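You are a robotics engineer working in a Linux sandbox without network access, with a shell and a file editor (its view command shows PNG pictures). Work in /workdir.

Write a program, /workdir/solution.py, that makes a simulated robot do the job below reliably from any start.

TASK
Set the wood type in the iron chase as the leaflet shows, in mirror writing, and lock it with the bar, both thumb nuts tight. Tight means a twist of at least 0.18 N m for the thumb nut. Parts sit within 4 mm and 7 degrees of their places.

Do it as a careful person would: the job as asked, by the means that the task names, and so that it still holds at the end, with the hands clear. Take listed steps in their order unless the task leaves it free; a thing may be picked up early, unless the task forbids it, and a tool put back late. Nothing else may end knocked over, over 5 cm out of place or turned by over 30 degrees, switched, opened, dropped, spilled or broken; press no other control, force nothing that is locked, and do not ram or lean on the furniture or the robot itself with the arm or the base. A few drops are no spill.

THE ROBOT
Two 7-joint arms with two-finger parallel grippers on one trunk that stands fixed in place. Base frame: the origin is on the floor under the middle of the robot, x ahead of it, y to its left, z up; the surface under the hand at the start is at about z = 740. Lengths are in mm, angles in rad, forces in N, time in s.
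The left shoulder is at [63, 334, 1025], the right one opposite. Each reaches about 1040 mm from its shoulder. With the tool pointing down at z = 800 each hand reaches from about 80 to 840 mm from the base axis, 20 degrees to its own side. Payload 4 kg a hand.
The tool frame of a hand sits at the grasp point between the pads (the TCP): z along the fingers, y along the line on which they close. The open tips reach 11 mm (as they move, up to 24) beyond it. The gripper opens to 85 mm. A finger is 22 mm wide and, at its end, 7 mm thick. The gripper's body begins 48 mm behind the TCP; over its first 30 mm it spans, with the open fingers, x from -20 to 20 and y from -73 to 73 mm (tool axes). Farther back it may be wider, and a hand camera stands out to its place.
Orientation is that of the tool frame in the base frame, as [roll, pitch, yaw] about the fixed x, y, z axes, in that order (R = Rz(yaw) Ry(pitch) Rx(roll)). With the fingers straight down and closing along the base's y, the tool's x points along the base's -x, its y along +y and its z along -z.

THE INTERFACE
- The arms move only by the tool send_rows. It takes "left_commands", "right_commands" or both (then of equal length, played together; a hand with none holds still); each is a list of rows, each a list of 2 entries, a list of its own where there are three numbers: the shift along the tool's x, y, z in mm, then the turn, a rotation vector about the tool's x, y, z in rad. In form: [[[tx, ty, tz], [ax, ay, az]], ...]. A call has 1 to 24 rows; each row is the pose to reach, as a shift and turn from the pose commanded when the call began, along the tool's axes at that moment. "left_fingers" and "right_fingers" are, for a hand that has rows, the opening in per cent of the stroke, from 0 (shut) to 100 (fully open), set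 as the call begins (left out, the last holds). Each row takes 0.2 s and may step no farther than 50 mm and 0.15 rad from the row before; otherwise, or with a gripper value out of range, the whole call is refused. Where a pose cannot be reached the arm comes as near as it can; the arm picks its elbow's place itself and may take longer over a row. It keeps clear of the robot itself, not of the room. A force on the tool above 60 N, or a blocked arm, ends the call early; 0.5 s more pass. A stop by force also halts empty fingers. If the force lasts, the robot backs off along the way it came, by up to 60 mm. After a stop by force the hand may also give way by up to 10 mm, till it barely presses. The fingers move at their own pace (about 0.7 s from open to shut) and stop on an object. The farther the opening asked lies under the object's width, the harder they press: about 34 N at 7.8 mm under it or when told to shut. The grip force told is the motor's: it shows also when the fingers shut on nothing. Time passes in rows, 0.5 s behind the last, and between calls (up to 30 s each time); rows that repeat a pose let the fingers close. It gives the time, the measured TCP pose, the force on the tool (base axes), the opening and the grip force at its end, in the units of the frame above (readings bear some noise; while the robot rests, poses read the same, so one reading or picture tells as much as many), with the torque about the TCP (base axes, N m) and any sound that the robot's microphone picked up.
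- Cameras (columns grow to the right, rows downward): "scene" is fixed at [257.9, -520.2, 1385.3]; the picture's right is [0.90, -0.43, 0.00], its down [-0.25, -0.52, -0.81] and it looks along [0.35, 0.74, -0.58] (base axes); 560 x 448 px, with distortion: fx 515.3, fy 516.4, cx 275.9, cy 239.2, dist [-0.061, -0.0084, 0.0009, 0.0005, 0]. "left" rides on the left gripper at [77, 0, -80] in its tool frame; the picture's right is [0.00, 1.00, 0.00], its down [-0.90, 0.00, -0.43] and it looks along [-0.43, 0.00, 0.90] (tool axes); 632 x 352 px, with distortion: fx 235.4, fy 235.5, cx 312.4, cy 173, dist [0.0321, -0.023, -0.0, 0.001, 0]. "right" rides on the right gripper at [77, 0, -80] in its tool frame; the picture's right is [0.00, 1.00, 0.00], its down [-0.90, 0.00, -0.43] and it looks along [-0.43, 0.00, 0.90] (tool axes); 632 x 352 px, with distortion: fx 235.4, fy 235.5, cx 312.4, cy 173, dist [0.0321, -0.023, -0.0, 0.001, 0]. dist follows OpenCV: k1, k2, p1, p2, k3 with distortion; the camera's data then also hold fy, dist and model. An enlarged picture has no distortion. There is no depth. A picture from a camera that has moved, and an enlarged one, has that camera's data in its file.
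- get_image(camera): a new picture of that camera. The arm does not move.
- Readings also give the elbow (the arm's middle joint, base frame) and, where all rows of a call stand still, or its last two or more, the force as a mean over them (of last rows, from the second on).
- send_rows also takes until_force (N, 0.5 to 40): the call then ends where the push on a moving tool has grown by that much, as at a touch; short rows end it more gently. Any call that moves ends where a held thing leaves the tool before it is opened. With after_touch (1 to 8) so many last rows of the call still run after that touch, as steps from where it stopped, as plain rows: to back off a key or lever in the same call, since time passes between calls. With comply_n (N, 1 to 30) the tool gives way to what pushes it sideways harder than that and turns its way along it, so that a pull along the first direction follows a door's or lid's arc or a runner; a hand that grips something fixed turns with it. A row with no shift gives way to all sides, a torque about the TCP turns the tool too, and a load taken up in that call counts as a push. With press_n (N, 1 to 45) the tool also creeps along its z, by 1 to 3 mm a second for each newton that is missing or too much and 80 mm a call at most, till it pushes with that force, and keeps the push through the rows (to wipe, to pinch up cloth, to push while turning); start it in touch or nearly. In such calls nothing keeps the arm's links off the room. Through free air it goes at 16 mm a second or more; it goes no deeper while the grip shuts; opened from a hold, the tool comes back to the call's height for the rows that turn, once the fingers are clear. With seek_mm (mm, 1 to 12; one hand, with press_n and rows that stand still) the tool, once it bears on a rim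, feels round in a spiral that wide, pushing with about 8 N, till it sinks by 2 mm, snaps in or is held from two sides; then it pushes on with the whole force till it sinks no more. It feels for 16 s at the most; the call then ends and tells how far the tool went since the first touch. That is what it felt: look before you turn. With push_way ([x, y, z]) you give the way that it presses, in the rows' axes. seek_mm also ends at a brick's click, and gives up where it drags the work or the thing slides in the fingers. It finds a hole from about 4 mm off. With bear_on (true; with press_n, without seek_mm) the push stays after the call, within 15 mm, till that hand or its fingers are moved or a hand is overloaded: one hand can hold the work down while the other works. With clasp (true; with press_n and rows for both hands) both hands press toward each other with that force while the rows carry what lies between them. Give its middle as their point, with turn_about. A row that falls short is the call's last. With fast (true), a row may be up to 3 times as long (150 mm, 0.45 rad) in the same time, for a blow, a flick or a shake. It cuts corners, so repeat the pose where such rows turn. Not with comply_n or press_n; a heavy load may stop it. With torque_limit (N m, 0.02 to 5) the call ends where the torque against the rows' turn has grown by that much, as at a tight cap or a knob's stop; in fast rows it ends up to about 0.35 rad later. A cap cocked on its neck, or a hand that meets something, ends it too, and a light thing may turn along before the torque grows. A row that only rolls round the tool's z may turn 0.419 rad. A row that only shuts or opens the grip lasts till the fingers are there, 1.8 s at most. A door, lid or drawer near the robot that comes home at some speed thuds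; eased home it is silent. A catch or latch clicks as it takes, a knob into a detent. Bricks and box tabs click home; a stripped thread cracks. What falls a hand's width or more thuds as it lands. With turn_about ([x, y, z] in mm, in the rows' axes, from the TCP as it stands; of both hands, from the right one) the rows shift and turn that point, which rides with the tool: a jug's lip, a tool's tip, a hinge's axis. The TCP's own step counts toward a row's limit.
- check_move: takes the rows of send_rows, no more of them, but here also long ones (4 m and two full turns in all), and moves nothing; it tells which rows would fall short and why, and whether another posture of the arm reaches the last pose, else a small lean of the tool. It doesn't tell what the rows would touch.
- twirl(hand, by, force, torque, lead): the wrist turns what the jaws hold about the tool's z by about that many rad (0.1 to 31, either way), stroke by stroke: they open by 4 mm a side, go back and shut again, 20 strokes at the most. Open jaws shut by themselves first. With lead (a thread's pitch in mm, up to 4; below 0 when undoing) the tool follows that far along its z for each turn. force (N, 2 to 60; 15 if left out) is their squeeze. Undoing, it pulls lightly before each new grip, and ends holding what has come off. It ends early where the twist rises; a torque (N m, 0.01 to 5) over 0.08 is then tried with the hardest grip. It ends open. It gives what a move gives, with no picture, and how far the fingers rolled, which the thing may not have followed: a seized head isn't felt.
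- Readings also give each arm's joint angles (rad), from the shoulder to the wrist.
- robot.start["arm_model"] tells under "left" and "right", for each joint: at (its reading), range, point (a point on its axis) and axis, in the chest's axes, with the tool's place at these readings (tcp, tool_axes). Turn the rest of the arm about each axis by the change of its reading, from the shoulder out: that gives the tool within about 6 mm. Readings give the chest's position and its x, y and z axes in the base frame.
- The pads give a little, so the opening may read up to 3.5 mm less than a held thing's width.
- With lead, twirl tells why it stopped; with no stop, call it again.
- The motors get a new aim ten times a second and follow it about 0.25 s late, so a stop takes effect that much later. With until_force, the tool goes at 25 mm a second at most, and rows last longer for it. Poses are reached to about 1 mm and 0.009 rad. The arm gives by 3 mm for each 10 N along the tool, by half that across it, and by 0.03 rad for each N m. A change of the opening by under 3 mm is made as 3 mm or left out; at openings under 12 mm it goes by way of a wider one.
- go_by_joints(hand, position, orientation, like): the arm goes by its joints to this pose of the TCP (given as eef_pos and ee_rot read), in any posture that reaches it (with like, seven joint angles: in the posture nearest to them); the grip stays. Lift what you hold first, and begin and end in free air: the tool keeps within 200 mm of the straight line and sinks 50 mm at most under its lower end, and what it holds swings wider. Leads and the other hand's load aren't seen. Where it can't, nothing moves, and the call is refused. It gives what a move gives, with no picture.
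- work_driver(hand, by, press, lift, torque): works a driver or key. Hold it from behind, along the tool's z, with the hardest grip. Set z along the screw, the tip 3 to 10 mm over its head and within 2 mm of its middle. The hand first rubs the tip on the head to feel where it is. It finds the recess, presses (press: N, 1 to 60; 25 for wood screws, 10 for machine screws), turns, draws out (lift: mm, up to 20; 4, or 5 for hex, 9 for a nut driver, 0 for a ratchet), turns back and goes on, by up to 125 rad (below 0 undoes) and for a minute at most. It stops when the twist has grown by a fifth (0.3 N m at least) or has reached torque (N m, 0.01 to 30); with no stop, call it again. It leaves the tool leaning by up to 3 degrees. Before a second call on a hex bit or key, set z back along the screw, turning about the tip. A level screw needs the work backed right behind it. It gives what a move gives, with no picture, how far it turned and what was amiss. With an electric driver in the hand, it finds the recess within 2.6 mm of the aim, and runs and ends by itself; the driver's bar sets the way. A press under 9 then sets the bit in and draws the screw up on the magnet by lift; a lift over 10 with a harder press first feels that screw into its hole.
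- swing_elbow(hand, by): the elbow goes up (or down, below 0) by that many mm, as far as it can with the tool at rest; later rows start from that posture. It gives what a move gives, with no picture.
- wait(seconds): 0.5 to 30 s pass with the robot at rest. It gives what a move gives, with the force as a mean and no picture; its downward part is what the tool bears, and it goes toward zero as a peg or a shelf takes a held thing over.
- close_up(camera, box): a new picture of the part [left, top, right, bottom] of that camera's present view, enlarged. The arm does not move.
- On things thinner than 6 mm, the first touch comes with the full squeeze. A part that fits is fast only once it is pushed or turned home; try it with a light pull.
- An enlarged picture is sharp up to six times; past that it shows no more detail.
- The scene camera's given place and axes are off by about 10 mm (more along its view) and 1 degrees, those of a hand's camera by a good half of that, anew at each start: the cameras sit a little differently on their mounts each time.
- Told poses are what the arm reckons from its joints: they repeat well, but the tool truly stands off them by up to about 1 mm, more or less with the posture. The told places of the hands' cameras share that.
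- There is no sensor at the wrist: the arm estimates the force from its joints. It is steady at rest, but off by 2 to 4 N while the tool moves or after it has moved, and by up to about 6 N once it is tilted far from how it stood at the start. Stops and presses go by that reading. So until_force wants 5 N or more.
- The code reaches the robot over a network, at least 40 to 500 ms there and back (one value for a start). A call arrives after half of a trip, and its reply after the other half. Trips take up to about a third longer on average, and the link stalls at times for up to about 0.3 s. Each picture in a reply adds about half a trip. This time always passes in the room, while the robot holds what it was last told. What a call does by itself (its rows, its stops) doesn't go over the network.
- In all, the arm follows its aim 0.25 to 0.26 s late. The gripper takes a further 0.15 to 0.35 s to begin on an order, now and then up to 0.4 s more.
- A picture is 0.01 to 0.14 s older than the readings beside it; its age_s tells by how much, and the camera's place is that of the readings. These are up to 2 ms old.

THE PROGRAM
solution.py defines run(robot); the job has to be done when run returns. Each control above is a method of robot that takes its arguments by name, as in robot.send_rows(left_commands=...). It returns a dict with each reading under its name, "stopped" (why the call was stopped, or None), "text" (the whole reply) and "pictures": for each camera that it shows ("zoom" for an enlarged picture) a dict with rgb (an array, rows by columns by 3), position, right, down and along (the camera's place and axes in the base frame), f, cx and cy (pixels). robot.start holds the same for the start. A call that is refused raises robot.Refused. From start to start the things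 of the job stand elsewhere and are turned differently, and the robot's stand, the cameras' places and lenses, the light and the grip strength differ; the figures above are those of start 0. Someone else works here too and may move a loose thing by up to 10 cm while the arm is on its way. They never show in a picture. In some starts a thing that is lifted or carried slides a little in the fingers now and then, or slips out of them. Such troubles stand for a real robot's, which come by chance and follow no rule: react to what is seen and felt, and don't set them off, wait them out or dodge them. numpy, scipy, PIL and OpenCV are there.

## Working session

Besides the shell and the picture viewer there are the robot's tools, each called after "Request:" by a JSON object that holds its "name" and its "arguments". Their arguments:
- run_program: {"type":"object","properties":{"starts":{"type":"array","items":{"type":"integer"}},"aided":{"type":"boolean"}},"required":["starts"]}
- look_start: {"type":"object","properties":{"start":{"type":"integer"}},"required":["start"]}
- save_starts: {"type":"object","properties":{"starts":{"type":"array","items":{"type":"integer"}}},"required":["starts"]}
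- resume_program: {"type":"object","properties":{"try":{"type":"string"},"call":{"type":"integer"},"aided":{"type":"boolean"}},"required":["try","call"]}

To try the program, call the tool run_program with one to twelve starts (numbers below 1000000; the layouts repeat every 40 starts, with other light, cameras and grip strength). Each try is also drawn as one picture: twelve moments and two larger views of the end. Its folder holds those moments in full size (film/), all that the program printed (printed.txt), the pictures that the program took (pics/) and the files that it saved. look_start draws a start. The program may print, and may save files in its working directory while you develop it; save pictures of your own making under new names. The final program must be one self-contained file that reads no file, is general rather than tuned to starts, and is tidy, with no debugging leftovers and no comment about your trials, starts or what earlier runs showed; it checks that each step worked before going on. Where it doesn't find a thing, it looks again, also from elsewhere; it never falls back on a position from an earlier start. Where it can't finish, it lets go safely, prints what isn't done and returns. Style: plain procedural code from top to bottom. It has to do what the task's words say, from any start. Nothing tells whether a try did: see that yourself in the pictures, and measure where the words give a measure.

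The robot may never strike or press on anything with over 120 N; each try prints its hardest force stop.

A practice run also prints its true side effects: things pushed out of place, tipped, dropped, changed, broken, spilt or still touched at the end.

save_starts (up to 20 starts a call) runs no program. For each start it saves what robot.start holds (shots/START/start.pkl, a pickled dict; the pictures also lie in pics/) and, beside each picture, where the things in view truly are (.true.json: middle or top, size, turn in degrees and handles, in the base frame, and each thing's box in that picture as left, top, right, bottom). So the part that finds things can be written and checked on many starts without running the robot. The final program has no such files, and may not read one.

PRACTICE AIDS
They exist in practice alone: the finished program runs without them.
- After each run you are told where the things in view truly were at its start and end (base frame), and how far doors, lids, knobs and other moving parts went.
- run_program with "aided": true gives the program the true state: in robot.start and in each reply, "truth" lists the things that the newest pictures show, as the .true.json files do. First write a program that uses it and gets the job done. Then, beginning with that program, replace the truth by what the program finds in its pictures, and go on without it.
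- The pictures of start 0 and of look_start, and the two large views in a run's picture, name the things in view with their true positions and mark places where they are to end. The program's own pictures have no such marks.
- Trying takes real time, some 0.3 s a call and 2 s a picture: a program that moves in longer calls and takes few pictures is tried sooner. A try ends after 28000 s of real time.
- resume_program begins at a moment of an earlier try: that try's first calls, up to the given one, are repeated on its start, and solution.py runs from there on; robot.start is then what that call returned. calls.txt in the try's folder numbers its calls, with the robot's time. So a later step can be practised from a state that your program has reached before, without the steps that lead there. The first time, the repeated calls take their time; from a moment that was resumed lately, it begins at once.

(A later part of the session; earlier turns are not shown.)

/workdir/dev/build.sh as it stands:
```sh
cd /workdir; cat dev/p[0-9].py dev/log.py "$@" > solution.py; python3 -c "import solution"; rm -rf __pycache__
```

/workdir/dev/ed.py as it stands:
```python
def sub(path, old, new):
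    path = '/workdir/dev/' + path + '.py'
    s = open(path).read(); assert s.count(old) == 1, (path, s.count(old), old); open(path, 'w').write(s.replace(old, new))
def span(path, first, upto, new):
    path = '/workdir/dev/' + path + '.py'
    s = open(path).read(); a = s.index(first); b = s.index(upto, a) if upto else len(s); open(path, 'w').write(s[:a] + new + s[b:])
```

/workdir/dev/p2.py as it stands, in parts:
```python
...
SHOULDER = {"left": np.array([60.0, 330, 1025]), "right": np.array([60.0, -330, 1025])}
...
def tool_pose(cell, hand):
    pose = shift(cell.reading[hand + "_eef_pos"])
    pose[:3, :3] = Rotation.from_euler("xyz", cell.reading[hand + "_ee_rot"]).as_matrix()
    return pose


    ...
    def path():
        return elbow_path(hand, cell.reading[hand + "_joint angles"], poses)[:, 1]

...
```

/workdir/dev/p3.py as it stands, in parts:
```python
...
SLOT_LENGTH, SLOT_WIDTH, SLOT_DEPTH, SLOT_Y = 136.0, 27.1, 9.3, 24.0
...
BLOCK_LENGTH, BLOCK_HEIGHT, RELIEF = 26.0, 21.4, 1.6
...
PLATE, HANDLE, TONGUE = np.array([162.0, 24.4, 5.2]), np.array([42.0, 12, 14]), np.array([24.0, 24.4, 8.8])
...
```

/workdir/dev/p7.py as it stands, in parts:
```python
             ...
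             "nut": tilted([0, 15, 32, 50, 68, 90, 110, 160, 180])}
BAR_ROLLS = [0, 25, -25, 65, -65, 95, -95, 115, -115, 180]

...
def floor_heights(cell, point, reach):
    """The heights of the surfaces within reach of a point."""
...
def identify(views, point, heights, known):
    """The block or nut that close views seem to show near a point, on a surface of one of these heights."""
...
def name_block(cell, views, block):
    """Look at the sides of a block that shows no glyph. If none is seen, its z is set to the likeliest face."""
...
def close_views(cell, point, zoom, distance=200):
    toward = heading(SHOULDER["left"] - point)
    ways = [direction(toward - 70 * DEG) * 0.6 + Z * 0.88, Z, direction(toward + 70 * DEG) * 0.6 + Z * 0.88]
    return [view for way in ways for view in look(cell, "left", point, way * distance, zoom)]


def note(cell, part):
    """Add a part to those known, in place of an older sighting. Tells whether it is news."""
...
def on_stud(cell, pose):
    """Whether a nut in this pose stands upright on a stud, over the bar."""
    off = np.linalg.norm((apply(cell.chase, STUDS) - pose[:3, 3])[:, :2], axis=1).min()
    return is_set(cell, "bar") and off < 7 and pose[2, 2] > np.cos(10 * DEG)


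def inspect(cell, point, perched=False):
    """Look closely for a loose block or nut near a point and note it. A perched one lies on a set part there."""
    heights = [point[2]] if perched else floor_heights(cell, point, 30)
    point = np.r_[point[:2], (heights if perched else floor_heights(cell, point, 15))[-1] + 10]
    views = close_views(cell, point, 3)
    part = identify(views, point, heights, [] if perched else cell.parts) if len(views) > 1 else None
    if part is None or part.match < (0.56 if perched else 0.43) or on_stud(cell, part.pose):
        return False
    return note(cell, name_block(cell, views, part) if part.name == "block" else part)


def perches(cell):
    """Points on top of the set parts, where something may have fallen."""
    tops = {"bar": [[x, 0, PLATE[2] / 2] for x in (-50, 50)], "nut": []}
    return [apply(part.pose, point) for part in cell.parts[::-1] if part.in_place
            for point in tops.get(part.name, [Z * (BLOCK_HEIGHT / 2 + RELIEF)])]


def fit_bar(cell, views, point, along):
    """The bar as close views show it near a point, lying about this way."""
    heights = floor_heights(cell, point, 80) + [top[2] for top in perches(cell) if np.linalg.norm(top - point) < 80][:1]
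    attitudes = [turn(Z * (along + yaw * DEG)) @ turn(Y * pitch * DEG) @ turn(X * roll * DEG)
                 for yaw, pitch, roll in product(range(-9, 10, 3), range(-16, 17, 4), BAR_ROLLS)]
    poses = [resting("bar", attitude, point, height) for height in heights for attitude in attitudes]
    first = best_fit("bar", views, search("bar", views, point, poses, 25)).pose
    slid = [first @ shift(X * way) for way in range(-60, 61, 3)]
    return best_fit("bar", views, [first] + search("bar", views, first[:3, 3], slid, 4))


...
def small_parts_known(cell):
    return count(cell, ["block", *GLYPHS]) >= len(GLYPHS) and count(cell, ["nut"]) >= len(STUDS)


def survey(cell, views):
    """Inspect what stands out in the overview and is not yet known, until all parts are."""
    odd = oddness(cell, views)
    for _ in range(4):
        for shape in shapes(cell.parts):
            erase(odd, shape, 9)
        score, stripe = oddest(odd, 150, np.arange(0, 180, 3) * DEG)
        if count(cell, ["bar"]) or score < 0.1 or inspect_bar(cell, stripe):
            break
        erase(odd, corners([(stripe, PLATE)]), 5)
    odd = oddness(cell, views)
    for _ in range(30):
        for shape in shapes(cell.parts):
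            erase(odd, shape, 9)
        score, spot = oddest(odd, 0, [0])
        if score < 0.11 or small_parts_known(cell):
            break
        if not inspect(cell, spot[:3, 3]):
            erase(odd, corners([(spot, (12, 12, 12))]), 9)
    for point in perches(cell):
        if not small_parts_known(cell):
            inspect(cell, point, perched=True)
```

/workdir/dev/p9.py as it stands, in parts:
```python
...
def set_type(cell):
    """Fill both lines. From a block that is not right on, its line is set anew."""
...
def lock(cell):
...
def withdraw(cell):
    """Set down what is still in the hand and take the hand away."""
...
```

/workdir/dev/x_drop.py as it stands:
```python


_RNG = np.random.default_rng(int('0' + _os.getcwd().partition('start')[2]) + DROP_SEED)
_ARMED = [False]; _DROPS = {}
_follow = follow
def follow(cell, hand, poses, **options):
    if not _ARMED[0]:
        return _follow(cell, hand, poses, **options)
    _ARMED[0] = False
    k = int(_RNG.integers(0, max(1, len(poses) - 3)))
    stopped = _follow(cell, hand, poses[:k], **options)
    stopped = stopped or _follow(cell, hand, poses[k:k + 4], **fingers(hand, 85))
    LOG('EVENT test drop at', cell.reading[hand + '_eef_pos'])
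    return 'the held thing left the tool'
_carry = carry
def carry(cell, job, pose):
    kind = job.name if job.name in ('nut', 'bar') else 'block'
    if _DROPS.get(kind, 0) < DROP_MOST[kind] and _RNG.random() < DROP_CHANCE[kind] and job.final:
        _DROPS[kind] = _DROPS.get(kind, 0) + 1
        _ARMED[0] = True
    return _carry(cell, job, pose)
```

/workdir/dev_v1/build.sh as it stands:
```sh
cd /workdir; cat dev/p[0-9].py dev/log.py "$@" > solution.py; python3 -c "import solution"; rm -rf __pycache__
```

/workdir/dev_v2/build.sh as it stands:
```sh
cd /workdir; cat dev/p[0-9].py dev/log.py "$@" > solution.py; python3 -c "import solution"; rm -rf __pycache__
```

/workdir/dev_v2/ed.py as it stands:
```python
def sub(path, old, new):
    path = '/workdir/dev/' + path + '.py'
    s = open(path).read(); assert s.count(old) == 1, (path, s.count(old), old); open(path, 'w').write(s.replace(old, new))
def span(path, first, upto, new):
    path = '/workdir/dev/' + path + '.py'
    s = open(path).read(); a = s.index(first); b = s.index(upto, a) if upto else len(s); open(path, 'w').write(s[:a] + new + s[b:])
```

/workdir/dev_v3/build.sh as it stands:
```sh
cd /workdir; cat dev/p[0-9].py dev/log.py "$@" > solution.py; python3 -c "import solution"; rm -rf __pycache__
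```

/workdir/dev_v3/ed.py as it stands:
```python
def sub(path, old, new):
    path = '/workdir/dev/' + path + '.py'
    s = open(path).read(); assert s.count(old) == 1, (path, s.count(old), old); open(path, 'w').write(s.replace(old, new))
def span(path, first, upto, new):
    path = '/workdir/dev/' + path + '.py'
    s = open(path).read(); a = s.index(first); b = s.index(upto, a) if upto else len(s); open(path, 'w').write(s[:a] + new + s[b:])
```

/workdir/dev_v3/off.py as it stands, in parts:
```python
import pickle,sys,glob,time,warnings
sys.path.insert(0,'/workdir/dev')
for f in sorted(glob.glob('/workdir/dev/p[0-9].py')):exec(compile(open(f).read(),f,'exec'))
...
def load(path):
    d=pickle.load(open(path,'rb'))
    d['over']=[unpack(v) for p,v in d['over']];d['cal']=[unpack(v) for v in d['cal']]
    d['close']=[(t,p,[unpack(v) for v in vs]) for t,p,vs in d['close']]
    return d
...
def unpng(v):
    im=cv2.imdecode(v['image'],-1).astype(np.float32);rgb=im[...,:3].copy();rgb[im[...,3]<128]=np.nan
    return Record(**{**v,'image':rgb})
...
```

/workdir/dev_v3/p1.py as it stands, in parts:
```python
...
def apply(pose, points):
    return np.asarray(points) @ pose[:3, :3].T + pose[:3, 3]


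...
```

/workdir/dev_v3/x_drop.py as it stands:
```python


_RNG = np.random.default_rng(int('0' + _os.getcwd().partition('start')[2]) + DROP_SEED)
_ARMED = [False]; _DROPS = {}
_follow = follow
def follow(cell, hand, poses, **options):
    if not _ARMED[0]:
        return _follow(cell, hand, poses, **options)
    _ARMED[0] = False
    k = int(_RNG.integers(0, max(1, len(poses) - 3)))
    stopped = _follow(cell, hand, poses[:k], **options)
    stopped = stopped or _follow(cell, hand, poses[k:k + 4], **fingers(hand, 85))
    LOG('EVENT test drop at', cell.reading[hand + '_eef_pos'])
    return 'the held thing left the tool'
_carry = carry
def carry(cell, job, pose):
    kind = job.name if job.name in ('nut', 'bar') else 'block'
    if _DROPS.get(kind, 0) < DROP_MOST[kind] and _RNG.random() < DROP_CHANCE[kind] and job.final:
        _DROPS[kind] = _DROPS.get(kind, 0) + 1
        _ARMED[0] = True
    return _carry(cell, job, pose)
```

View /tmp/o2.png

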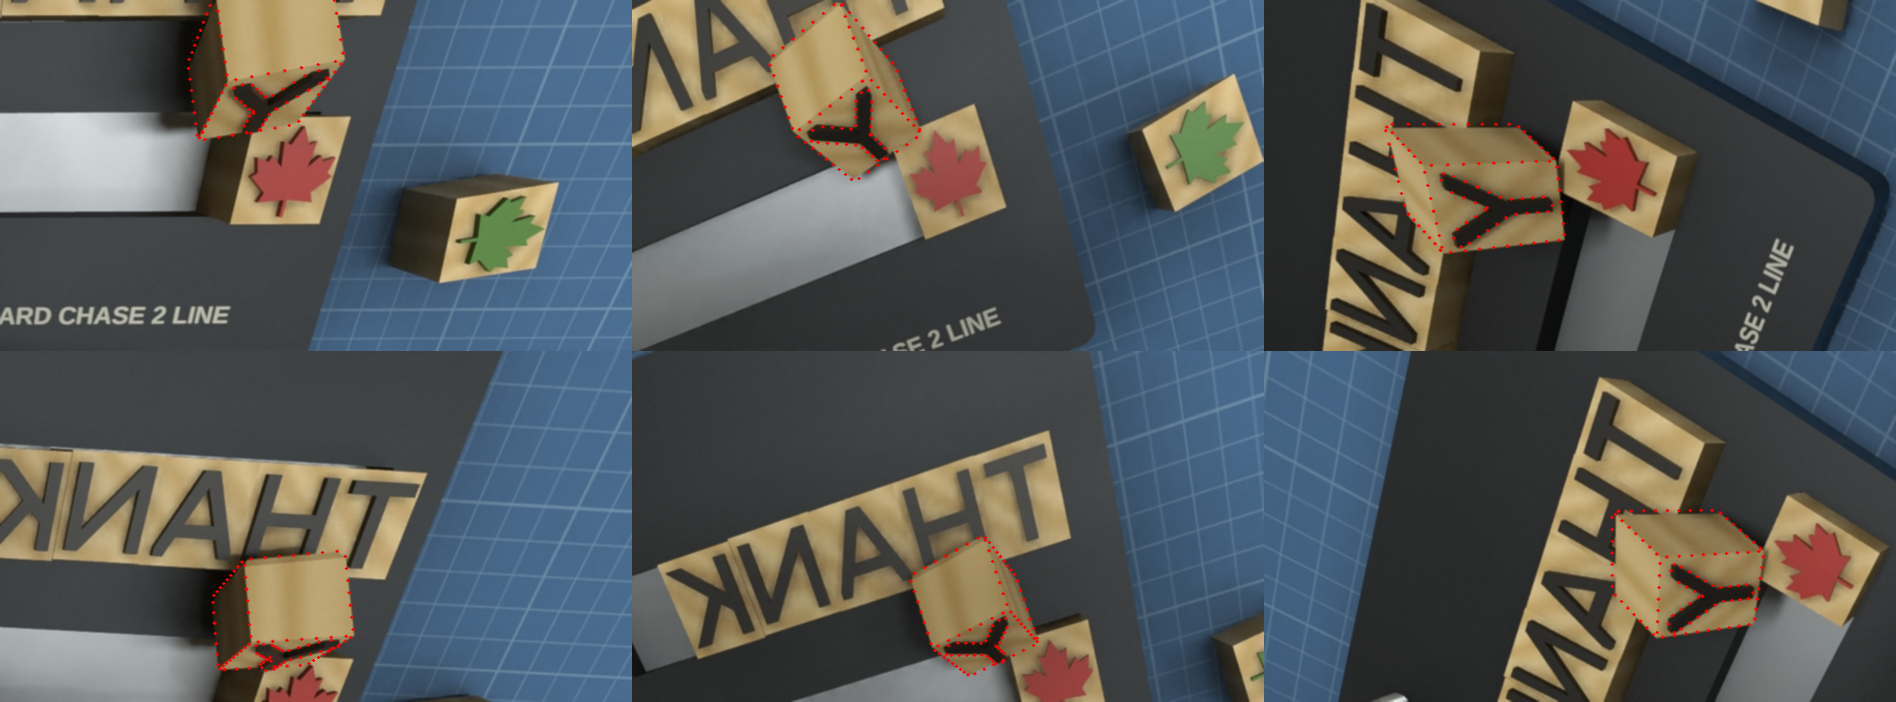

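```bash
cd /workdir; export OMP_NUM_THREADS=1; python3 - <<'E'
import sys; sys.path.insert(0,'/workdir/dev')
from ed import *
span('p7','def inspect(cell, point','def fit_bar','''def inspect(cell, point, perched=False):
    """Look closely for a loose block or nut near a point and note it. A perched one lies on or among set parts."""
    heights = cell.chase[2, 3] + PERCH_HEIGHTS if perched else floor_heights(cell, point, 30)
    point = np.r_[point[:2], (heights if perched else floor_heights(cell, point, 15))[-1] + 10]
    views = close_views(cell, point, 3)
    part = identify(views, point, heights, [] if perched else cell.parts) if len(views) > 1 else None
    if part is None or part.match < (0.56 if perched else 0.43) or on_stud(cell, part.pose):
        return False
    return note(cell, name_block(cell, views, part) if part.name == "block" else part)


''')
sub('p7','''    heights = floor_heights(cell, point, 80) + [top[2] for top in perches(cell) if np.linalg.norm(top - point) < 80][:1]
''','''    heights = floor_heights(cell, point, 80)
    if cell.chase[2, 3] in heights and any(part.in_place for part in cell.parts):
        heights.append(cell.chase[2, 3] + PERCH_HEIGHTS[-1])
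''')
sub('p7','''BAR_ROLLS = ''','''PERCH_HEIGHTS = np.array([0, PLATE[2] + 1, BLOCK_HEIGHT + RELIEF - SLOT_DEPTH])      # above the chase's top
BAR_ROLLS = ''')
sub('p7','''    for point in perches(cell):
        if not small_parts_known(cell):
            inspect(cell, point, perched=True)
''','''    for y, x in product((0, -40, 40), (55, 18, -18, -55)):
        if any(part.in_place for part in cell.parts) and not small_parts_known(cell):
            inspect(cell, apply(cell.chase, [x, y, 0]), perched=True)
''')
E
cat > /tmp/o14.py <<'E'
exec(open('/workdir/dev/off.py').read())
for f in sorted(glob.glob('/workdir/runs/%s/id*.pkl'%sys.argv[1]))[:int(sys.argv[2])]:
    st,vs,point=pickle.load(open(f,'rb'));cell=Record(**st)
    if point[2]<780:continue
    vs=[unpng(v) for v in vs]
    b=identify(vs,point,cell.chase[2,3]+PERCH_HEIGHTS,[]);print(f[-8:-4],point.round(),b.name,round(b.match,2),b.pose[:3,3].round(),flush=True)
E
(timeout 500 python3 /tmp/o14.py 036_start56 40 > /tmp/a.txt & timeout 500 python3 /tmp/o14.py 035_start49 60 > /tmp/b.txt; wait); cat /tmp/a.txt /tmp/b.txt
```

```text
0418 [611.   4. 791.] block 0.39 [611.   4. 779.]
0424 [659.  92. 791.] K 0.38 [658.  89. 783.]
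0430 [659.  70. 791.] nut 0.39 [658.  91. 785.]
0436 [659.  46. 791.] block 0.4 [659.  65. 782.]
0442 [659.  23. 791.] A 0.36 [659.  44. 786.]
0448 [659.   2. 791.] block 0.41 [660.  15. 782.]
0475 [611.   4. 791.] block 0.4 [610.   4. 779.]
0481 [659.  92. 791.] block 0.44 [658.  89. 783.]
0487 [659.  70. 791.] block 0.41 [659.  69. 782.]
0493 [659.  46. 791.] nut 0.41 [659.  67. 784.]
0499 [659.  23. 791.] A 0.36 [659.  44. 786.]
0505 [659.   2. 791.] block 0.38 [661.  15. 782.]
0536 [611.   4. 791.] block 0.39 [610.   4. 779.]
0542 [659.  92. 791.] K 0.41 [658.  89. 783.]
0548 [659.  70. 791.] block 0.38 [658.  70. 781.]
0554 [659.  46. 791.] block 0.42 [659.  65. 782.]
0560 [659.  23. 791.] A 0.39 [659.  44. 786.]
0566 [659.   2. 791.] block 0.38 [636.  22. 784.]
0836 [585. 115. 782.] nut 0.79 [566. 116. 786.]
0842 [685. 115. 782.] nut 0.31 [662.  93. 778.]
0848 [610.  90. 791.] block 0.43 [610.  88. 782.]
0854 [610.  68. 791.] block 0.41 [612.  60. 783.]
0860 [610.  47. 791.] block 0.43 [612.  59. 782.]
0866 [610.  26. 791.] nut 0.35 [610.  46. 786.]
0872 [610.   3. 791.] red leaf 0.34 [610.   4. 778.]
0878 [658.  91. 791.] block 0.41 [658.  87. 782.]
0884 [658.  69. 791.] block 0.45 [660.  79. 790.]
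0890 [658.  46. 791.] block 0.42 [658.  46. 781.]
0896 [658.  23. 791.] A 0.34 [658.  48. 777.]
0902 [658.   2. 791.] H 0.37 [658.  17. 780.]
0954 [584. 115. 782.] nut 0.78 [566. 116. 785.]
0960 [684. 115. 782.] nut 0.67 [702. 115. 786.]
0966 [610.  90. 791.] block 0.44 [611.  79. 795.]
0982 [610.  68. 791.] block 0.41 [612.  59. 783.]
0988 [610.  47. 791.] nut 0.33 [610.  46. 786.]
0994 [610.  26. 791.] block 0.37 [612.  41. 778.]
1000 [610.   3. 791.] red leaf 0.34 [610.   4. 778.]
1006 [658.  91. 791.] block 0.38 [658.  88. 781.]
1012 [658.  69. 791.] block 0.4 [660.  76. 797.]
1028 [658.  45. 791.] nut 0.4 [659.  66. 785.]
1034 [658.  22. 791.] A 0.33 [659.  44. 784.]
1040 [658.   1. 791.] block 0.37 [658.  18. 778.]
1072 [584. 115. 782.] nut 0.81 [566. 116. 786.]
1078 [684. 115. 782.] nut 0.62 [702. 115. 786.]
1084 [610.  90. 791.] block 0.38 [612.  86. 784.]
1090 [610.  68. 791.] block 0.37 [611.  59. 783.]
1096 [610.  47. 791.] block 0.38 [612.  61. 780.]
1102 [610.  26. 791.] block 0.37 [612.  40. 782.]
1108 [610.   3. 791.] block 0.42 [610.   7. 782.]
```

```bash
cd /workdir; cat dev/x_bar.py; cat > dev/x_res.py <<'E'


def run(robot):
    state, views = pickle.load(open(RESUME, 'rb'))
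    cell = Record(robot=robot, reading=robot.start, **state)
    for hand in SHOULDER:
        cell.aim[hand] = tool_pose(cell, hand)
    _CALLS[0] = int(RESUME[-8:-4]); _CELL[0] = cell
    try:
        set_type(cell)
        if RESUME_LOCK: lock(cell)
        print('done')
    except Unfinished as e:
        print(e)
    withdraw(cell)
E
echo "RESUME='/workdir/runs/036_start56/survey0406.pkl'; RESUME_LOCK=False" > dev/x_cfg2.py; sh dev/build.sh dev/x_cfg2.py dev/x_res.py; sed -n 403,407p runs/036_start56/calls.txt
```

```text
def run(robot):
    cell = resumed(robot, '/workdir/runs/030_start42/cell0376.pkl')
    _CALLS[0] = 405
    cell.aim['left'] = tool_pose(cell, 'left')
    cell.parts = [p for p in cell.parts if p.name != 'bar']
    try:
        set_part(cell, 'bar', BAR_PLACE)
    except Unfinished as e:
        print(e)
403 797.8 s send_rows
404 798.0 s close_up
405 800.4 s send_rows
406 800.6 s close_up
407 807.5 s send_rows
```

Request:
{"name": "resume_program", "arguments": {"try": "036_start56", "call": 405}}

```text
start 56: the program ran to its end; ended at 1112 s after 176 calls; force stops 0; side effects: none; picture: runs/037_start56/film.png
truly, at the start (base frame, mm): iron chase middle [635.0, 60.0, 763.0], turned -90.0 degrees; letter t block middle [600.0, 213.0, 761.0], turned -142.0 degrees; letter h block middle [509.0, -87.0, 761.0], turned 3.0 degrees; letter a block middle [445.0, 232.0, 753.0], turned 89.0 degrees; letter n block middle [519.0, 70.0, 761.0], turned 171.0 degrees; letter k block middle [749.0, 24.0, 761.0], turned 28.0 degrees; red leaf block middle [506.0, 163.0, 761.0], turned 92.0 degrees; letter y block middle [793.0, 18.0, 752.0], turned -176.0 degrees; letter o block middle [760.0, -27.0, 761.0], turned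 121.0 degrees; letter u block middle [751.0, 186.0, 761.0], turned 18.0 degrees; green leaf block middle [593.0, -64.0, 761.0], turned -171.0 degrees; locking bar middle [377.0, 74.0, 754.0], turned 173.0 degrees; thumb nut middle [582.0, 352.0, 748.0], turned 145.0 degrees; thumb nut middle [707.0, 183.0, 757.0], turned 37.0 degrees; steel washer middle [530.0, -501.0, 760.0], turned -90.0 degrees; steel washer middle [530.0, -449.0, 760.0], turned -90.0 degrees
truly, at the end (base frame, mm): iron chase middle [635.0, 60.0, 763.0], turned -90.0 degrees; letter t block middle [659.0, 2.0, 769.0], turned -90.0 degrees; letter h block middle [659.0, 23.0, 769.0], turned -90.0 degrees; letter a block middle [659.0, 46.0, 769.0], turned -90.0 degrees; letter n block middle [659.0, 70.0, 769.0], turned 90.0 degrees; letter k block middle [659.0, 92.0, 769.0], turned -90.0 degrees; red leaf block middle [611.0, 4.0, 769.0], turned -90.0 degrees; letter y block middle [611.0, 27.0, 769.0], turned -90.0 degrees; letter o block middle [610.0, 48.0, 769.0], turned -90.0 degrees; letter u block middle [610.0, 68.0, 769.0], turned -90.0 degrees; green leaf block middle [611.0, 91.0, 769.0], turned -90.0 degrees; locking bar middle [377.0, 74.0, 754.0], turned 173.0 degrees; thumb nut middle [582.0, 352.0, 748.0], turned 145.0 degrees; thumb nut middle [707.0, 183.0, 757.0], turned 37.0 degrees; wing nut middle [530.0, -392.0, 758.0], turned 0.0 degrees; yellow leaf blotter middle [527.0, -263.0, 763.0], turned -90.0 degrees
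done
```

```bash
cd /workdir; cat > dev/x_cfg.py <<'E'

DROP_SEED = 100
DROP_MOST = dict(block=4, bar=1, nut=2)
DROP_CHANCE = dict(block=0.3, bar=1, nut=0.7)
E
sh dev/build.sh dev/x_cfg.py dev/x_drop.py
```

```text
(no output)
```

Request:
{"name": "run_program", "arguments": {"starts": [59,60,61,62,64,65,67,68]}}

```text
start 59: the program ran to its end; ended at 1466 s after 844 calls; force stops 0; side effects: none; picture: runs/038_start59/film.png
truly, at the start (base frame, mm): iron chase middle [635.0, 60.0, 763.0], turned -90.0 degrees; letter t block middle [733.0, 265.0, 761.0], turned -91.0 degrees; letter h block middle [774.0, 56.0, 761.0], turned -161.0 degrees; letter a block middle [682.0, 324.0, 752.0], turned 159.0 degrees; letter n block middle [796.0, -22.0, 751.0], turned -124.0 degrees; letter k block middle [746.0, 352.0, 752.0], turned 51.0 degrees; red leaf block middle [585.0, 205.0, 761.0], turned -143.0 degrees; letter y block middle [402.0, 75.0, 752.0], turned -28.0 degrees; letter o block middle [541.0, -96.0, 761.0], turned -82.0 degrees; letter u block middle [714.0, 182.0, 761.0], turned 126.0 degrees; green leaf block middle [724.0, -100.0, 761.0], turned -13.0 degrees; locking bar middle [507.0, 60.0, 763.0], turned 0.0 degrees; thumb nut middle [586.0, 318.0, 748.0], turned 55.0 degrees; thumb nut middle [410.0, 152.0, 748.0], turned 4.0 degrees; yellow leaf blotter middle [527.0, -263.0, 763.0], turned -90.0 degrees; blue project board middle [625.0, 60.0, 744.0], turned -90.0 degrees
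truly, at the end (base frame, mm): iron chase middle [635.0, 60.0, 763.0], turned -90.0 degrees; letter t block middle [660.0, 2.0, 769.0], turned -90.0 degrees; letter h block middle [660.0, 23.0, 769.0], turned 90.0 degrees; letter a block middle [660.0, 46.0, 769.0], turned -90.0 degrees; letter n block middle [659.0, 69.0, 769.0], turned 90.0 degrees; letter k block middle [659.0, 92.0, 769.0], turned -90.0 degrees; red leaf block middle [612.0, 4.0, 769.0], turned -90.0 degrees; letter y block middle [611.0, 26.0, 769.0], turned -90.0 degrees; letter o block middle [613.0, 52.0, 773.0], turned 86.0 degrees; letter u block middle [714.0, 182.0, 761.0], turned 126.0 degrees; green leaf block middle [724.0, -100.0, 761.0], turned -13.0 degrees; locking bar middle [507.0, 60.0, 763.0], turned 0.0 degrees; thumb nut middle [586.0, 318.0, 748.0], turned 55.0 degrees; thumb nut middle [410.0, 152.0, 748.0], turned 4.0 degrees; wing nut middle [530.0, -392.0, 758.0], turned 0.0 degrees; yellow leaf blotter middle [527.0, -263.0, 763.0], turned -90.0 degrees
Not finished: a part cannot be found: O. Not set: O, U, green leaf, bar. Nuts tight: 0 of 2.

start 60: the program ran to its end; ended at 2304 s after 1161 calls; force stops 0; side effects: none; picture: runs/038_start60/film.png
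truly, at the start (base frame, mm): iron chase middle [635.0, 60.0, 763.0], turned -90.0 degrees; letter t block middle [767.0, 60.0, 761.0], turned 73.0 degrees; letter h block middle [598.0, -132.0, 761.0], turned 145.0 degrees; letter a block middle [577.0, 357.0, 752.0], turned -130.0 degrees; letter n block middle [755.0, -56.0, 761.0], turned 112.0 degrees; letter k block middle [638.0, 337.0, 752.0], turned -64.0 degrees; red leaf block middle [629.0, 197.0, 761.0], turned -10.0 degrees; letter y block middle [561.0, -75.0, 761.0], turned -95.0 degrees; letter o block middle [460.0, -45.0, 756.0], turned 127.0 degrees; letter u block middle [798.0, 145.0, 750.0], turned -1.0 degrees; green leaf block middle [441.0, 133.0, 752.0], turned 57.0 degrees; locking bar middle [510.0, 82.0, 763.0], turned -179.0 degrees; thumb nut middle [403.0, 60.0, 748.0], turned 39.0 degrees; thumb nut middle [583.0, 203.0, 757.0], turned 110.0 degrees; yellow leaf blotter middle [527.0, -263.0, 763.0], turned -90.0 degrees; press lid middle [625.0, -263.0, 767.0], turned -90.0 degrees
truly, at the end (base frame, mm): iron chase middle [635.0, 59.0, 763.0], turned -90.0 degrees; letter t block middle [659.0, 1.0, 769.0], turned -90.0 degrees; letter h block middle [658.0, 22.0, 769.0], turned 90.0 degrees; letter a block middle [659.0, 45.0, 769.0], turned -90.0 degrees; letter n block middle [659.0, 69.0, 769.0], turned 90.0 degrees; letter k block middle [658.0, 91.0, 769.0], turned -90.0 degrees; red leaf block middle [610.0, 3.0, 769.0], turned -90.0 degrees; letter y block middle [611.0, 26.0, 769.0], turned -90.0 degrees; letter o block middle [611.0, 47.0, 769.0], turned -90.0 degrees; letter u block middle [611.0, 67.0, 769.0], turned -90.0 degrees; green leaf block middle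 [611.0, 90.0, 769.0], turned -90.0 degrees; locking bar middle [635.0, 114.0, 772.0], turned -90.0 degrees; thumb nut middle [566.0, 115.0, 780.0], turned 94.0 degrees; thumb nut middle [702.0, 115.0, 780.0], turned 49.0 degrees; wing nut middle [530.0, -392.0, 758.0], turned 0.0 degrees; yellow leaf blotter middle [527.0, -263.0, 763.0], turned -90.0 degrees
The type is set and locked, both thumb nuts tight.

start 61: the program ran to its end; ended at 2042 s after 952 calls; force stops 0; side effects: none; picture: runs/038_start61/film.png
truly, at the start (base frame, mm): iron chase middle [635.0, 60.0, 763.0], turned -90.0 degrees; letter t block middle [411.0, 189.0, 752.0], turned 63.0 degrees; letter h block middle [508.0, -83.0, 761.0], turned -149.0 degrees; letter a block middle [630.0, 352.0, 752.0], turned 136.0 degrees; letter n block middle [492.0, -7.0, 761.0], turned 142.0 degrees; letter k block middle [758.0, 195.0, 761.0], turned 162.0 degrees; red leaf block middle [477.0, 279.0, 761.0], turned -65.0 degrees; letter y block middle [600.0, -76.0, 761.0], turned 18.0 degrees; letter o block middle [424.0, -8.0, 752.0], turned -39.0 degrees; letter u block middle [721.0, 334.0, 752.0], turned 62.0 degrees; green leaf block middle [768.0, 151.0, 761.0], turned -17.0 degrees; locking bar middle [456.0, 101.0, 760.0], turned 127.0 degrees; thumb nut middle [759.0, 275.0, 757.0], turned -5.0 degrees; thumb nut middle [788.0, 88.0, 752.0], turned 91.0 degrees; blue project board middle [625.0, 60.0, 744.0], turned -90.0 degrees; yellow leaf blotter middle [527.0, -263.0, 763.0], turned -90.0 degrees
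truly, at the end (base frame, mm): iron chase middle [635.0, 61.0, 763.0], turned -90.0 degrees; letter t block middle [659.0, 3.0, 769.0], turned -90.0 degrees; letter h block middle [660.0, 24.0, 769.0], turned -90.0 degrees; letter a block middle [660.0, 47.0, 769.0], turned -90.0 degrees; letter n block middle [659.0, 70.0, 769.0], turned 90.0 degrees; letter k block middle [659.0, 93.0, 769.0], turned -90.0 degrees; red leaf block middle [612.0, 4.0, 769.0], turned -90.0 degrees; letter y block middle [612.0, 27.0, 769.0], turned -90.0 degrees; letter o block middle [611.0, 48.0, 769.0], turned -90.0 degrees; letter u block middle [612.0, 69.0, 769.0], turned -90.0 degrees; green leaf block middle [612.0, 91.0, 769.0], turned -90.0 degrees; locking bar middle [636.0, 116.0, 772.0], turned -91.0 degrees; thumb nut middle [703.0, 116.0, 780.0], turned -84.0 degrees; thumb nut middle [567.0, 116.0, 780.0], turned -85.0 degrees; wing nut middle [530.0, -392.0, 758.0], turned 0.0 degrees; yellow leaf blotter middle [527.0, -263.0, 763.0], turned -90.0 degrees
The type is set and locked, both thumb nuts tight.

start 62: the program ran to its end; ended at 2562 s after 1191 calls; force stops 0; side effects: none; picture: runs/038_start62/film.png
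truly, at the start (base frame, mm): iron chase middle [635.0, 60.0, 763.0], turned -90.0 degrees; letter t block middle [401.0, 161.0, 752.0], turned 63.0 degrees; letter h block middle [737.0, -129.0, 761.0], turned -48.0 degrees; letter a block middle [581.0, 221.0, 761.0], turned -50.0 degrees; letter n block middle [528.0, -90.0, 761.0], turned -99.0 degrees; letter k block middle [606.0, 314.0, 752.0], turned 71.0 degrees; red leaf block middle [636.0, 261.0, 761.0], turned 36.0 degrees; letter y block middle [366.0, 34.0, 752.0], turned -104.0 degrees; letter o block middle [757.0, 63.0, 761.0], turned 138.0 degrees; letter u block middle [714.0, 181.0, 761.0], turned -150.0 degrees; green leaf block middle [667.0, 193.0, 761.0], turned -97.0 degrees; locking bar middle [507.0, 60.0, 763.0], turned 0.0 degrees; thumb nut middle [479.0, 202.0, 757.0], turned -62.0 degrees; thumb nut middle [418.0, 32.0, 748.0], turned 2.0 degrees; yellow leaf blotter middle [527.0, -263.0, 763.0], turned -90.0 degrees; blue project board middle [625.0, 60.0, 744.0], turned -90.0 degrees
truly, at the end (base frame, mm): iron chase middle [635.0, 60.0, 763.0], turned -90.0 degrees; letter t block middle [659.0, 2.0, 769.0], turned -90.0 degrees; letter h block middle [659.0, 23.0, 769.0], turned -90.0 degrees; letter a block middle [659.0, 46.0, 769.0], turned -90.0 degrees; letter n block middle [659.0, 69.0, 769.0], turned -90.0 degrees; letter k block middle [659.0, 92.0, 769.0], turned -90.0 degrees; red leaf block middle [611.0, 4.0, 769.0], turned -90.0 degrees; letter y block middle [611.0, 26.0, 769.0], turned -90.0 degrees; letter o block middle [611.0, 48.0, 769.0], turned 90.0 degrees; letter u block middle [611.0, 68.0, 769.0], turned -90.0 degrees; green leaf block middle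 [611.0, 91.0, 769.0], turned -90.0 degrees; locking bar middle [635.0, 115.0, 772.0], turned 90.0 degrees; thumb nut middle [703.0, 115.0, 780.0], turned -36.0 degrees; thumb nut middle [567.0, 116.0, 780.0], turned -118.0 degrees; wing nut middle [530.0, -392.0, 758.0], turned 0.0 degrees; yellow leaf blotter middle [527.0, -263.0, 763.0], turned -90.0 degrees
The type is set and locked, both thumb nuts tight.

start 64: the program ran to its end; ended at 1038 s after 574 calls; force stops 0; side effects: none; picture: runs/038_start64/film.png
truly, at the start (base frame, mm): iron chase middle [635.0, 60.0, 763.0], turned -90.0 degrees; letter t block middle [437.0, -35.0, 752.0], turned 18.0 degrees; letter h block middle [590.0, -54.0, 761.0], turned -89.0 degrees; letter a block middle [568.0, 240.0, 761.0], turned 116.0 degrees; letter n block middle [723.0, -108.0, 761.0], turned -173.0 degrees; letter k block middle [776.0, 340.0, 752.0], turned -159.0 degrees; red leaf block middle [620.0, 385.0, 752.0], turned 20.0 degrees; letter y block middle [768.0, -80.0, 761.0], turned 52.0 degrees; letter o block middle [626.0, -102.0, 761.0], turned 124.0 degrees; letter u block middle [704.0, 220.0, 761.0], turned -120.0 degrees; green leaf block middle [491.0, -82.0, 761.0], turned 14.0 degrees; locking bar middle [447.0, 186.0, 759.0], turned 104.0 degrees; thumb nut middle [757.0, 91.0, 757.0], turned -97.0 degrees; thumb nut middle [431.0, 105.0, 748.0], turned -49.0 degrees; yellow leaf blotter middle [527.0, -263.0, 763.0], turned -90.0 degrees; blue project board middle [625.0, 60.0, 744.0], turned -90.0 degrees
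truly, at the end (base frame, mm): iron chase middle [635.0, 60.0, 763.0], turned -90.0 degrees; letter t block middle [659.0, 2.0, 769.0], turned -90.0 degrees; letter h block middle [591.0, -75.0, 760.0], turned -129.0 degrees; letter a block middle [568.0, 240.0, 761.0], turned 116.0 degrees; letter n block middle [723.0, -108.0, 761.0], turned -173.0 degrees; letter k block middle [776.0, 340.0, 752.0], turned -159.0 degrees; red leaf block middle [620.0, 385.0, 752.0], turned 20.0 degrees; letter y block middle [768.0, -80.0, 761.0], turned 52.0 degrees; letter o block middle [626.0, -102.0, 761.0], turned 124.0 degrees; letter u block middle [704.0, 220.0, 761.0], turned -120.0 degrees; green leaf block middle [491.0, -82.0, 761.0], turned 14.0 degrees; locking bar middle [447.0, 186.0, 759.0], turned 104.0 degrees; thumb nut middle [757.0, 91.0, 757.0], turned -97.0 degrees; thumb nut middle [431.0, 105.0, 748.0], turned -49.0 degrees; wing nut middle [530.0, -392.0, 758.0], turned 0.0 degrees; yellow leaf blotter middle [527.0, -263.0, 763.0], turned -90.0 degrees
Not finished: a part cannot be found: H. Not set: H, A, N, K, red leaf, Y, O, U, green leaf, bar. Nuts tight: 0 of 2.

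start 65: the program ran to its end; ended at 1655 s after 821 calls; force stops 0; side effects: none; picture: runs/038_start65/film.png
truly, at the start (base frame, mm): iron chase middle [635.0, 60.0, 763.0], turned -90.0 degrees; letter t block middle [765.0, 268.0, 761.0], turned -157.0 degrees; letter h block middle [746.0, -136.0, 761.0], turned 103.0 degrees; letter a block middle [773.0, 20.0, 761.0], turned -130.0 degrees; letter n block middle [763.0, 108.0, 761.0], turned 139.0 degrees; letter k block middle [591.0, -67.0, 761.0], turned -15.0 degrees; red leaf block middle [762.0, 213.0, 761.0], turned 8.0 degrees; letter y block middle [798.0, -52.0, 751.0], turned -165.0 degrees; letter o block middle [608.0, -119.0, 761.0], turned -58.0 degrees; letter u block middle [438.0, 118.0, 752.0], turned 173.0 degrees; green leaf block middle [492.0, -22.0, 761.0], turned 115.0 degrees; locking bar middle [671.0, 336.0, 754.0], turned -165.0 degrees; thumb nut middle [547.0, 273.0, 757.0], turned -73.0 degrees; thumb nut middle [360.0, 172.0, 748.0], turned -10.0 degrees; yellow leaf blotter middle [527.0, -263.0, 763.0], turned -90.0 degrees; press lid middle [625.0, -263.0, 767.0], turned -90.0 degrees
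truly, at the end (base frame, mm): iron chase middle [635.0, 59.0, 763.0], turned -90.0 degrees; letter t block middle [660.0, 1.0, 769.0], turned -90.0 degrees; letter h block middle [660.0, 22.0, 769.0], turned 90.0 degrees; letter a block middle [659.0, 45.0, 769.0], turned -90.0 degrees; letter n block middle [660.0, 69.0, 769.0], turned 90.0 degrees; letter k block middle [660.0, 91.0, 769.0], turned -90.0 degrees; red leaf block middle [611.0, 3.0, 769.0], turned -90.0 degrees; letter y block middle [612.0, 26.0, 769.0], turned -90.0 degrees; letter o block middle [611.0, 47.0, 769.0], turned -90.0 degrees; letter u block middle [612.0, 67.0, 769.0], turned -90.0 degrees; green leaf block middle [612.0, 90.0, 769.0], turned -90.0 degrees; locking bar middle [636.0, 115.0, 772.0], turned -90.0 degrees; thumb nut middle [703.0, 115.0, 780.0], turned -127.0 degrees; thumb nut middle [567.0, 115.0, 780.0], turned -128.0 degrees; wing nut middle [530.0, -392.0, 758.0], turned 0.0 degrees; yellow leaf blotter middle [527.0, -263.0, 763.0], turned -90.0 degrees
The type is set and locked, both thumb nuts tight.

start 67: the program ran to its end; ended at 2030 s after 995 calls; force stops 0; side effects: none; picture: runs/038_start67/film.png
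truly, at the start (base frame, mm): iron chase middle [635.0, 60.0, 763.0], turned -90.0 degrees; letter t block middle [682.0, 352.0, 752.0], turned 58.0 degrees; letter h block middle [584.0, -62.0, 761.0], turned -31.0 degrees; letter a block middle [561.0, 320.0, 752.0], turned -170.0 degrees; letter n block middle [443.0, -60.0, 752.0], turned -83.0 degrees; letter k block middle [762.0, 351.0, 752.0], turned 25.0 degrees; red leaf block middle [784.0, 249.0, 757.0], turned -133.0 degrees; letter y block middle [654.0, -64.0, 761.0], turned 178.0 degrees; letter o block middle [744.0, -90.0, 761.0], turned 115.0 degrees; letter u block middle [653.0, 198.0, 761.0], turned 121.0 degrees; green leaf block middle [421.0, 181.0, 752.0], turned 161.0 degrees; locking bar middle [390.0, 57.0, 754.0], turned -51.0 degrees; thumb nut middle [597.0, 229.0, 757.0], turned 71.0 degrees; thumb nut middle [784.0, 9.0, 751.0], turned 151.0 degrees; steel washer middle [530.0, -501.0, 760.0], turned -90.0 degrees; steel washer middle [530.0, -449.0, 760.0], turned -90.0 degrees
truly, at the end (base frame, mm): iron chase middle [636.0, 59.0, 763.0], turned -90.0 degrees; letter t block middle [660.0, 1.0, 769.0], turned -90.0 degrees; letter h block middle [660.0, 22.0, 769.0], turned 90.0 degrees; letter a block middle [660.0, 45.0, 769.0], turned -90.0 degrees; letter n block middle [660.0, 69.0, 769.0], turned -90.0 degrees; letter k block middle [660.0, 91.0, 769.0], turned -90.0 degrees; red leaf block middle [612.0, 3.0, 769.0], turned -90.0 degrees; letter y block middle [612.0, 26.0, 769.0], turned -90.0 degrees; letter o block middle [612.0, 47.0, 769.0], turned 90.0 degrees; letter u block middle [612.0, 67.0, 769.0], turned -90.0 degrees; green leaf block middle [612.0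, 89.0, 769.0], turned -90.0 degrees; locking bar middle [636.0, 115.0, 772.0], turned 90.0 degrees; thumb nut middle [704.0, 115.0, 780.0], turned 113.0 degrees; thumb nut middle [568.0, 115.0, 780.0], turned -72.0 degrees; wing nut middle [530.0, -392.0, 758.0], turned 0.0 degrees; yellow leaf blotter middle [527.0, -263.0, 763.0], turned -90.0 degrees
The type is set and locked, both thumb nuts tight.

start 68: the program ran to its end; ended at 2131 s after 1040 calls; force stops 0; side effects: none; picture: runs/038_start68/film.png
truly, at the start (base frame, mm): iron chase middle [635.0, 60.0, 763.0], turned -90.0 degrees; letter t block middle [614.0, 354.0, 752.0], turned 179.0 degrees; letter h block middle [400.0, 112.0, 752.0], turned -109.0 degrees; letter a block middle [477.0, 246.0, 761.0], turned -56.0 degrees; letter n block middle [767.0, 172.0, 761.0], turned -8.0 degrees; letter k block middle [464.0, 315.0, 752.0], turned 80.0 degrees; red leaf block middle [658.0, 340.0, 752.0], turned 80.0 degrees; letter y block middle [460.0, -42.0, 752.0], turned -101.0 degrees; letter o block middle [403.0, -43.0, 752.0], turned 144.0 degrees; letter u block middle [756.0, 256.0, 761.0], turned 67.0 degrees; green leaf block middle [745.0, -66.0, 761.0], turned 1.0 degrees; locking bar middle [507.0, 60.0, 763.0], turned 0.0 degrees; thumb nut middle [610.0, 227.0, 757.0], turned -83.0 degrees; thumb nut middle [396.0, -104.0, 748.0], turned 173.0 degrees; yellow leaf blotter middle [527.0, -263.0, 763.0], turned -90.0 degrees; blue project board middle [625.0, 60.0, 744.0], turned -90.0 degrees
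truly, at the end (base frame, mm): iron chase middle [635.0, 59.0, 763.0], turned -90.0 degrees; letter t block middle [659.0, 1.0, 769.0], turned -90.0 degrees; letter h block middle [659.0, 22.0, 769.0], turned -90.0 degrees; letter a block middle [658.0, 45.0, 769.0], turned -90.0 degrees; letter n block middle [659.0, 68.0, 769.0], turned 90.0 degrees; letter k block middle [658.0, 90.0, 769.0], turned -90.0 degrees; red leaf block middle [610.0, 2.0, 769.0], turned -90.0 degrees; letter y block middle [611.0, 25.0, 769.0], turned -90.0 degrees; letter o block middle [611.0, 46.0, 769.0], turned 90.0 degrees; letter u block middle [611.0, 67.0, 769.0], turned -90.0 degrees; green leaf block middle [611.0, 90.0, 769.0], turned -90.0 degrees; locking bar middle [635.0, 114.0, 772.0], turned 90.0 degrees; thumb nut middle [567.0, 114.0, 780.0], turned -124.0 degrees; thumb nut middle [703.0, 114.0, 780.0], turned -160.0 degrees; wing nut middle [530.0, -392.0, 758.0], turned 0.0 degrees; yellow leaf blotter middle [527.0, -263.0, 763.0], turned -90.0 degrees
The type is set and locked, both thumb nuts tight.
```

```bash
cd /workdir; ls; ls dev; wc -l dev/p*.py; cat dev/build.sh; cat dev/rep.sh
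```

```text
dev
dev_v1
dev_v2
dev_v3
pics
runs
shots
solution.py
start0
base0.py
build.sh
cal0.pkl
collect.py
dbg.py
ed.py
fit0.py
fit1.py
fit2.py
fitbar.py
kin0.py
log.py
look.py
mc.py
mont.py
off.py
old_tail.py
p1.py
p2.py
p3.py
p4.py
p5.py
p6.py
p7.py
p8.py
p9.py
rep.sh
t1.py
t2.py
t3.py
t4.py
t5.py
v1.py
v2.py
x_bar.py
x_cfg.py
x_cfg2.py
x_drop.py
x_el.py
x_pull.py
x_res.py
x_short.py
x_tw.py
   79 dev/p1.py
  157 dev/p2.py
  148 dev/p3.py
  142 dev/p4.py
  114 dev/p5.py
  149 dev/p6.py
  299 dev/p7.py
  171 dev/p8.py
  510 dev/p9.py
 1769 total
cd /workdir; cat dev/p[0-9].py dev/log.py "$@" > solution.py; python3 -c "import solution"; rm -rf __pycache__
# usage: rep.sh RUN
for r in /workdir/runs/$1_start*; do echo "== $(basename $r): $(tail -1 $r/printed.txt | cut -c1-150) | t=$(tail -1 $r/log.txt | cut -d' ' -f1) plans=$(grep -c ' plan ' $r/log.txt) surveys=$(grep -c surveying $r/log.txt) swings=$(grep -c 'elbow swing' $r/log.txt) maxelbow=$(grep ' left ' $r/trace.txt | sed 's/.*\] \[\([^]]*\)\] \[[^]]*\] [0-9.]*$/\1/' | cut -d, -f2 | sort -n | tail -1)"; grep -E "EVENT|touched|missed|clear " $r/log.txt | cut -c1-130 | head -${2:-5}; done
```

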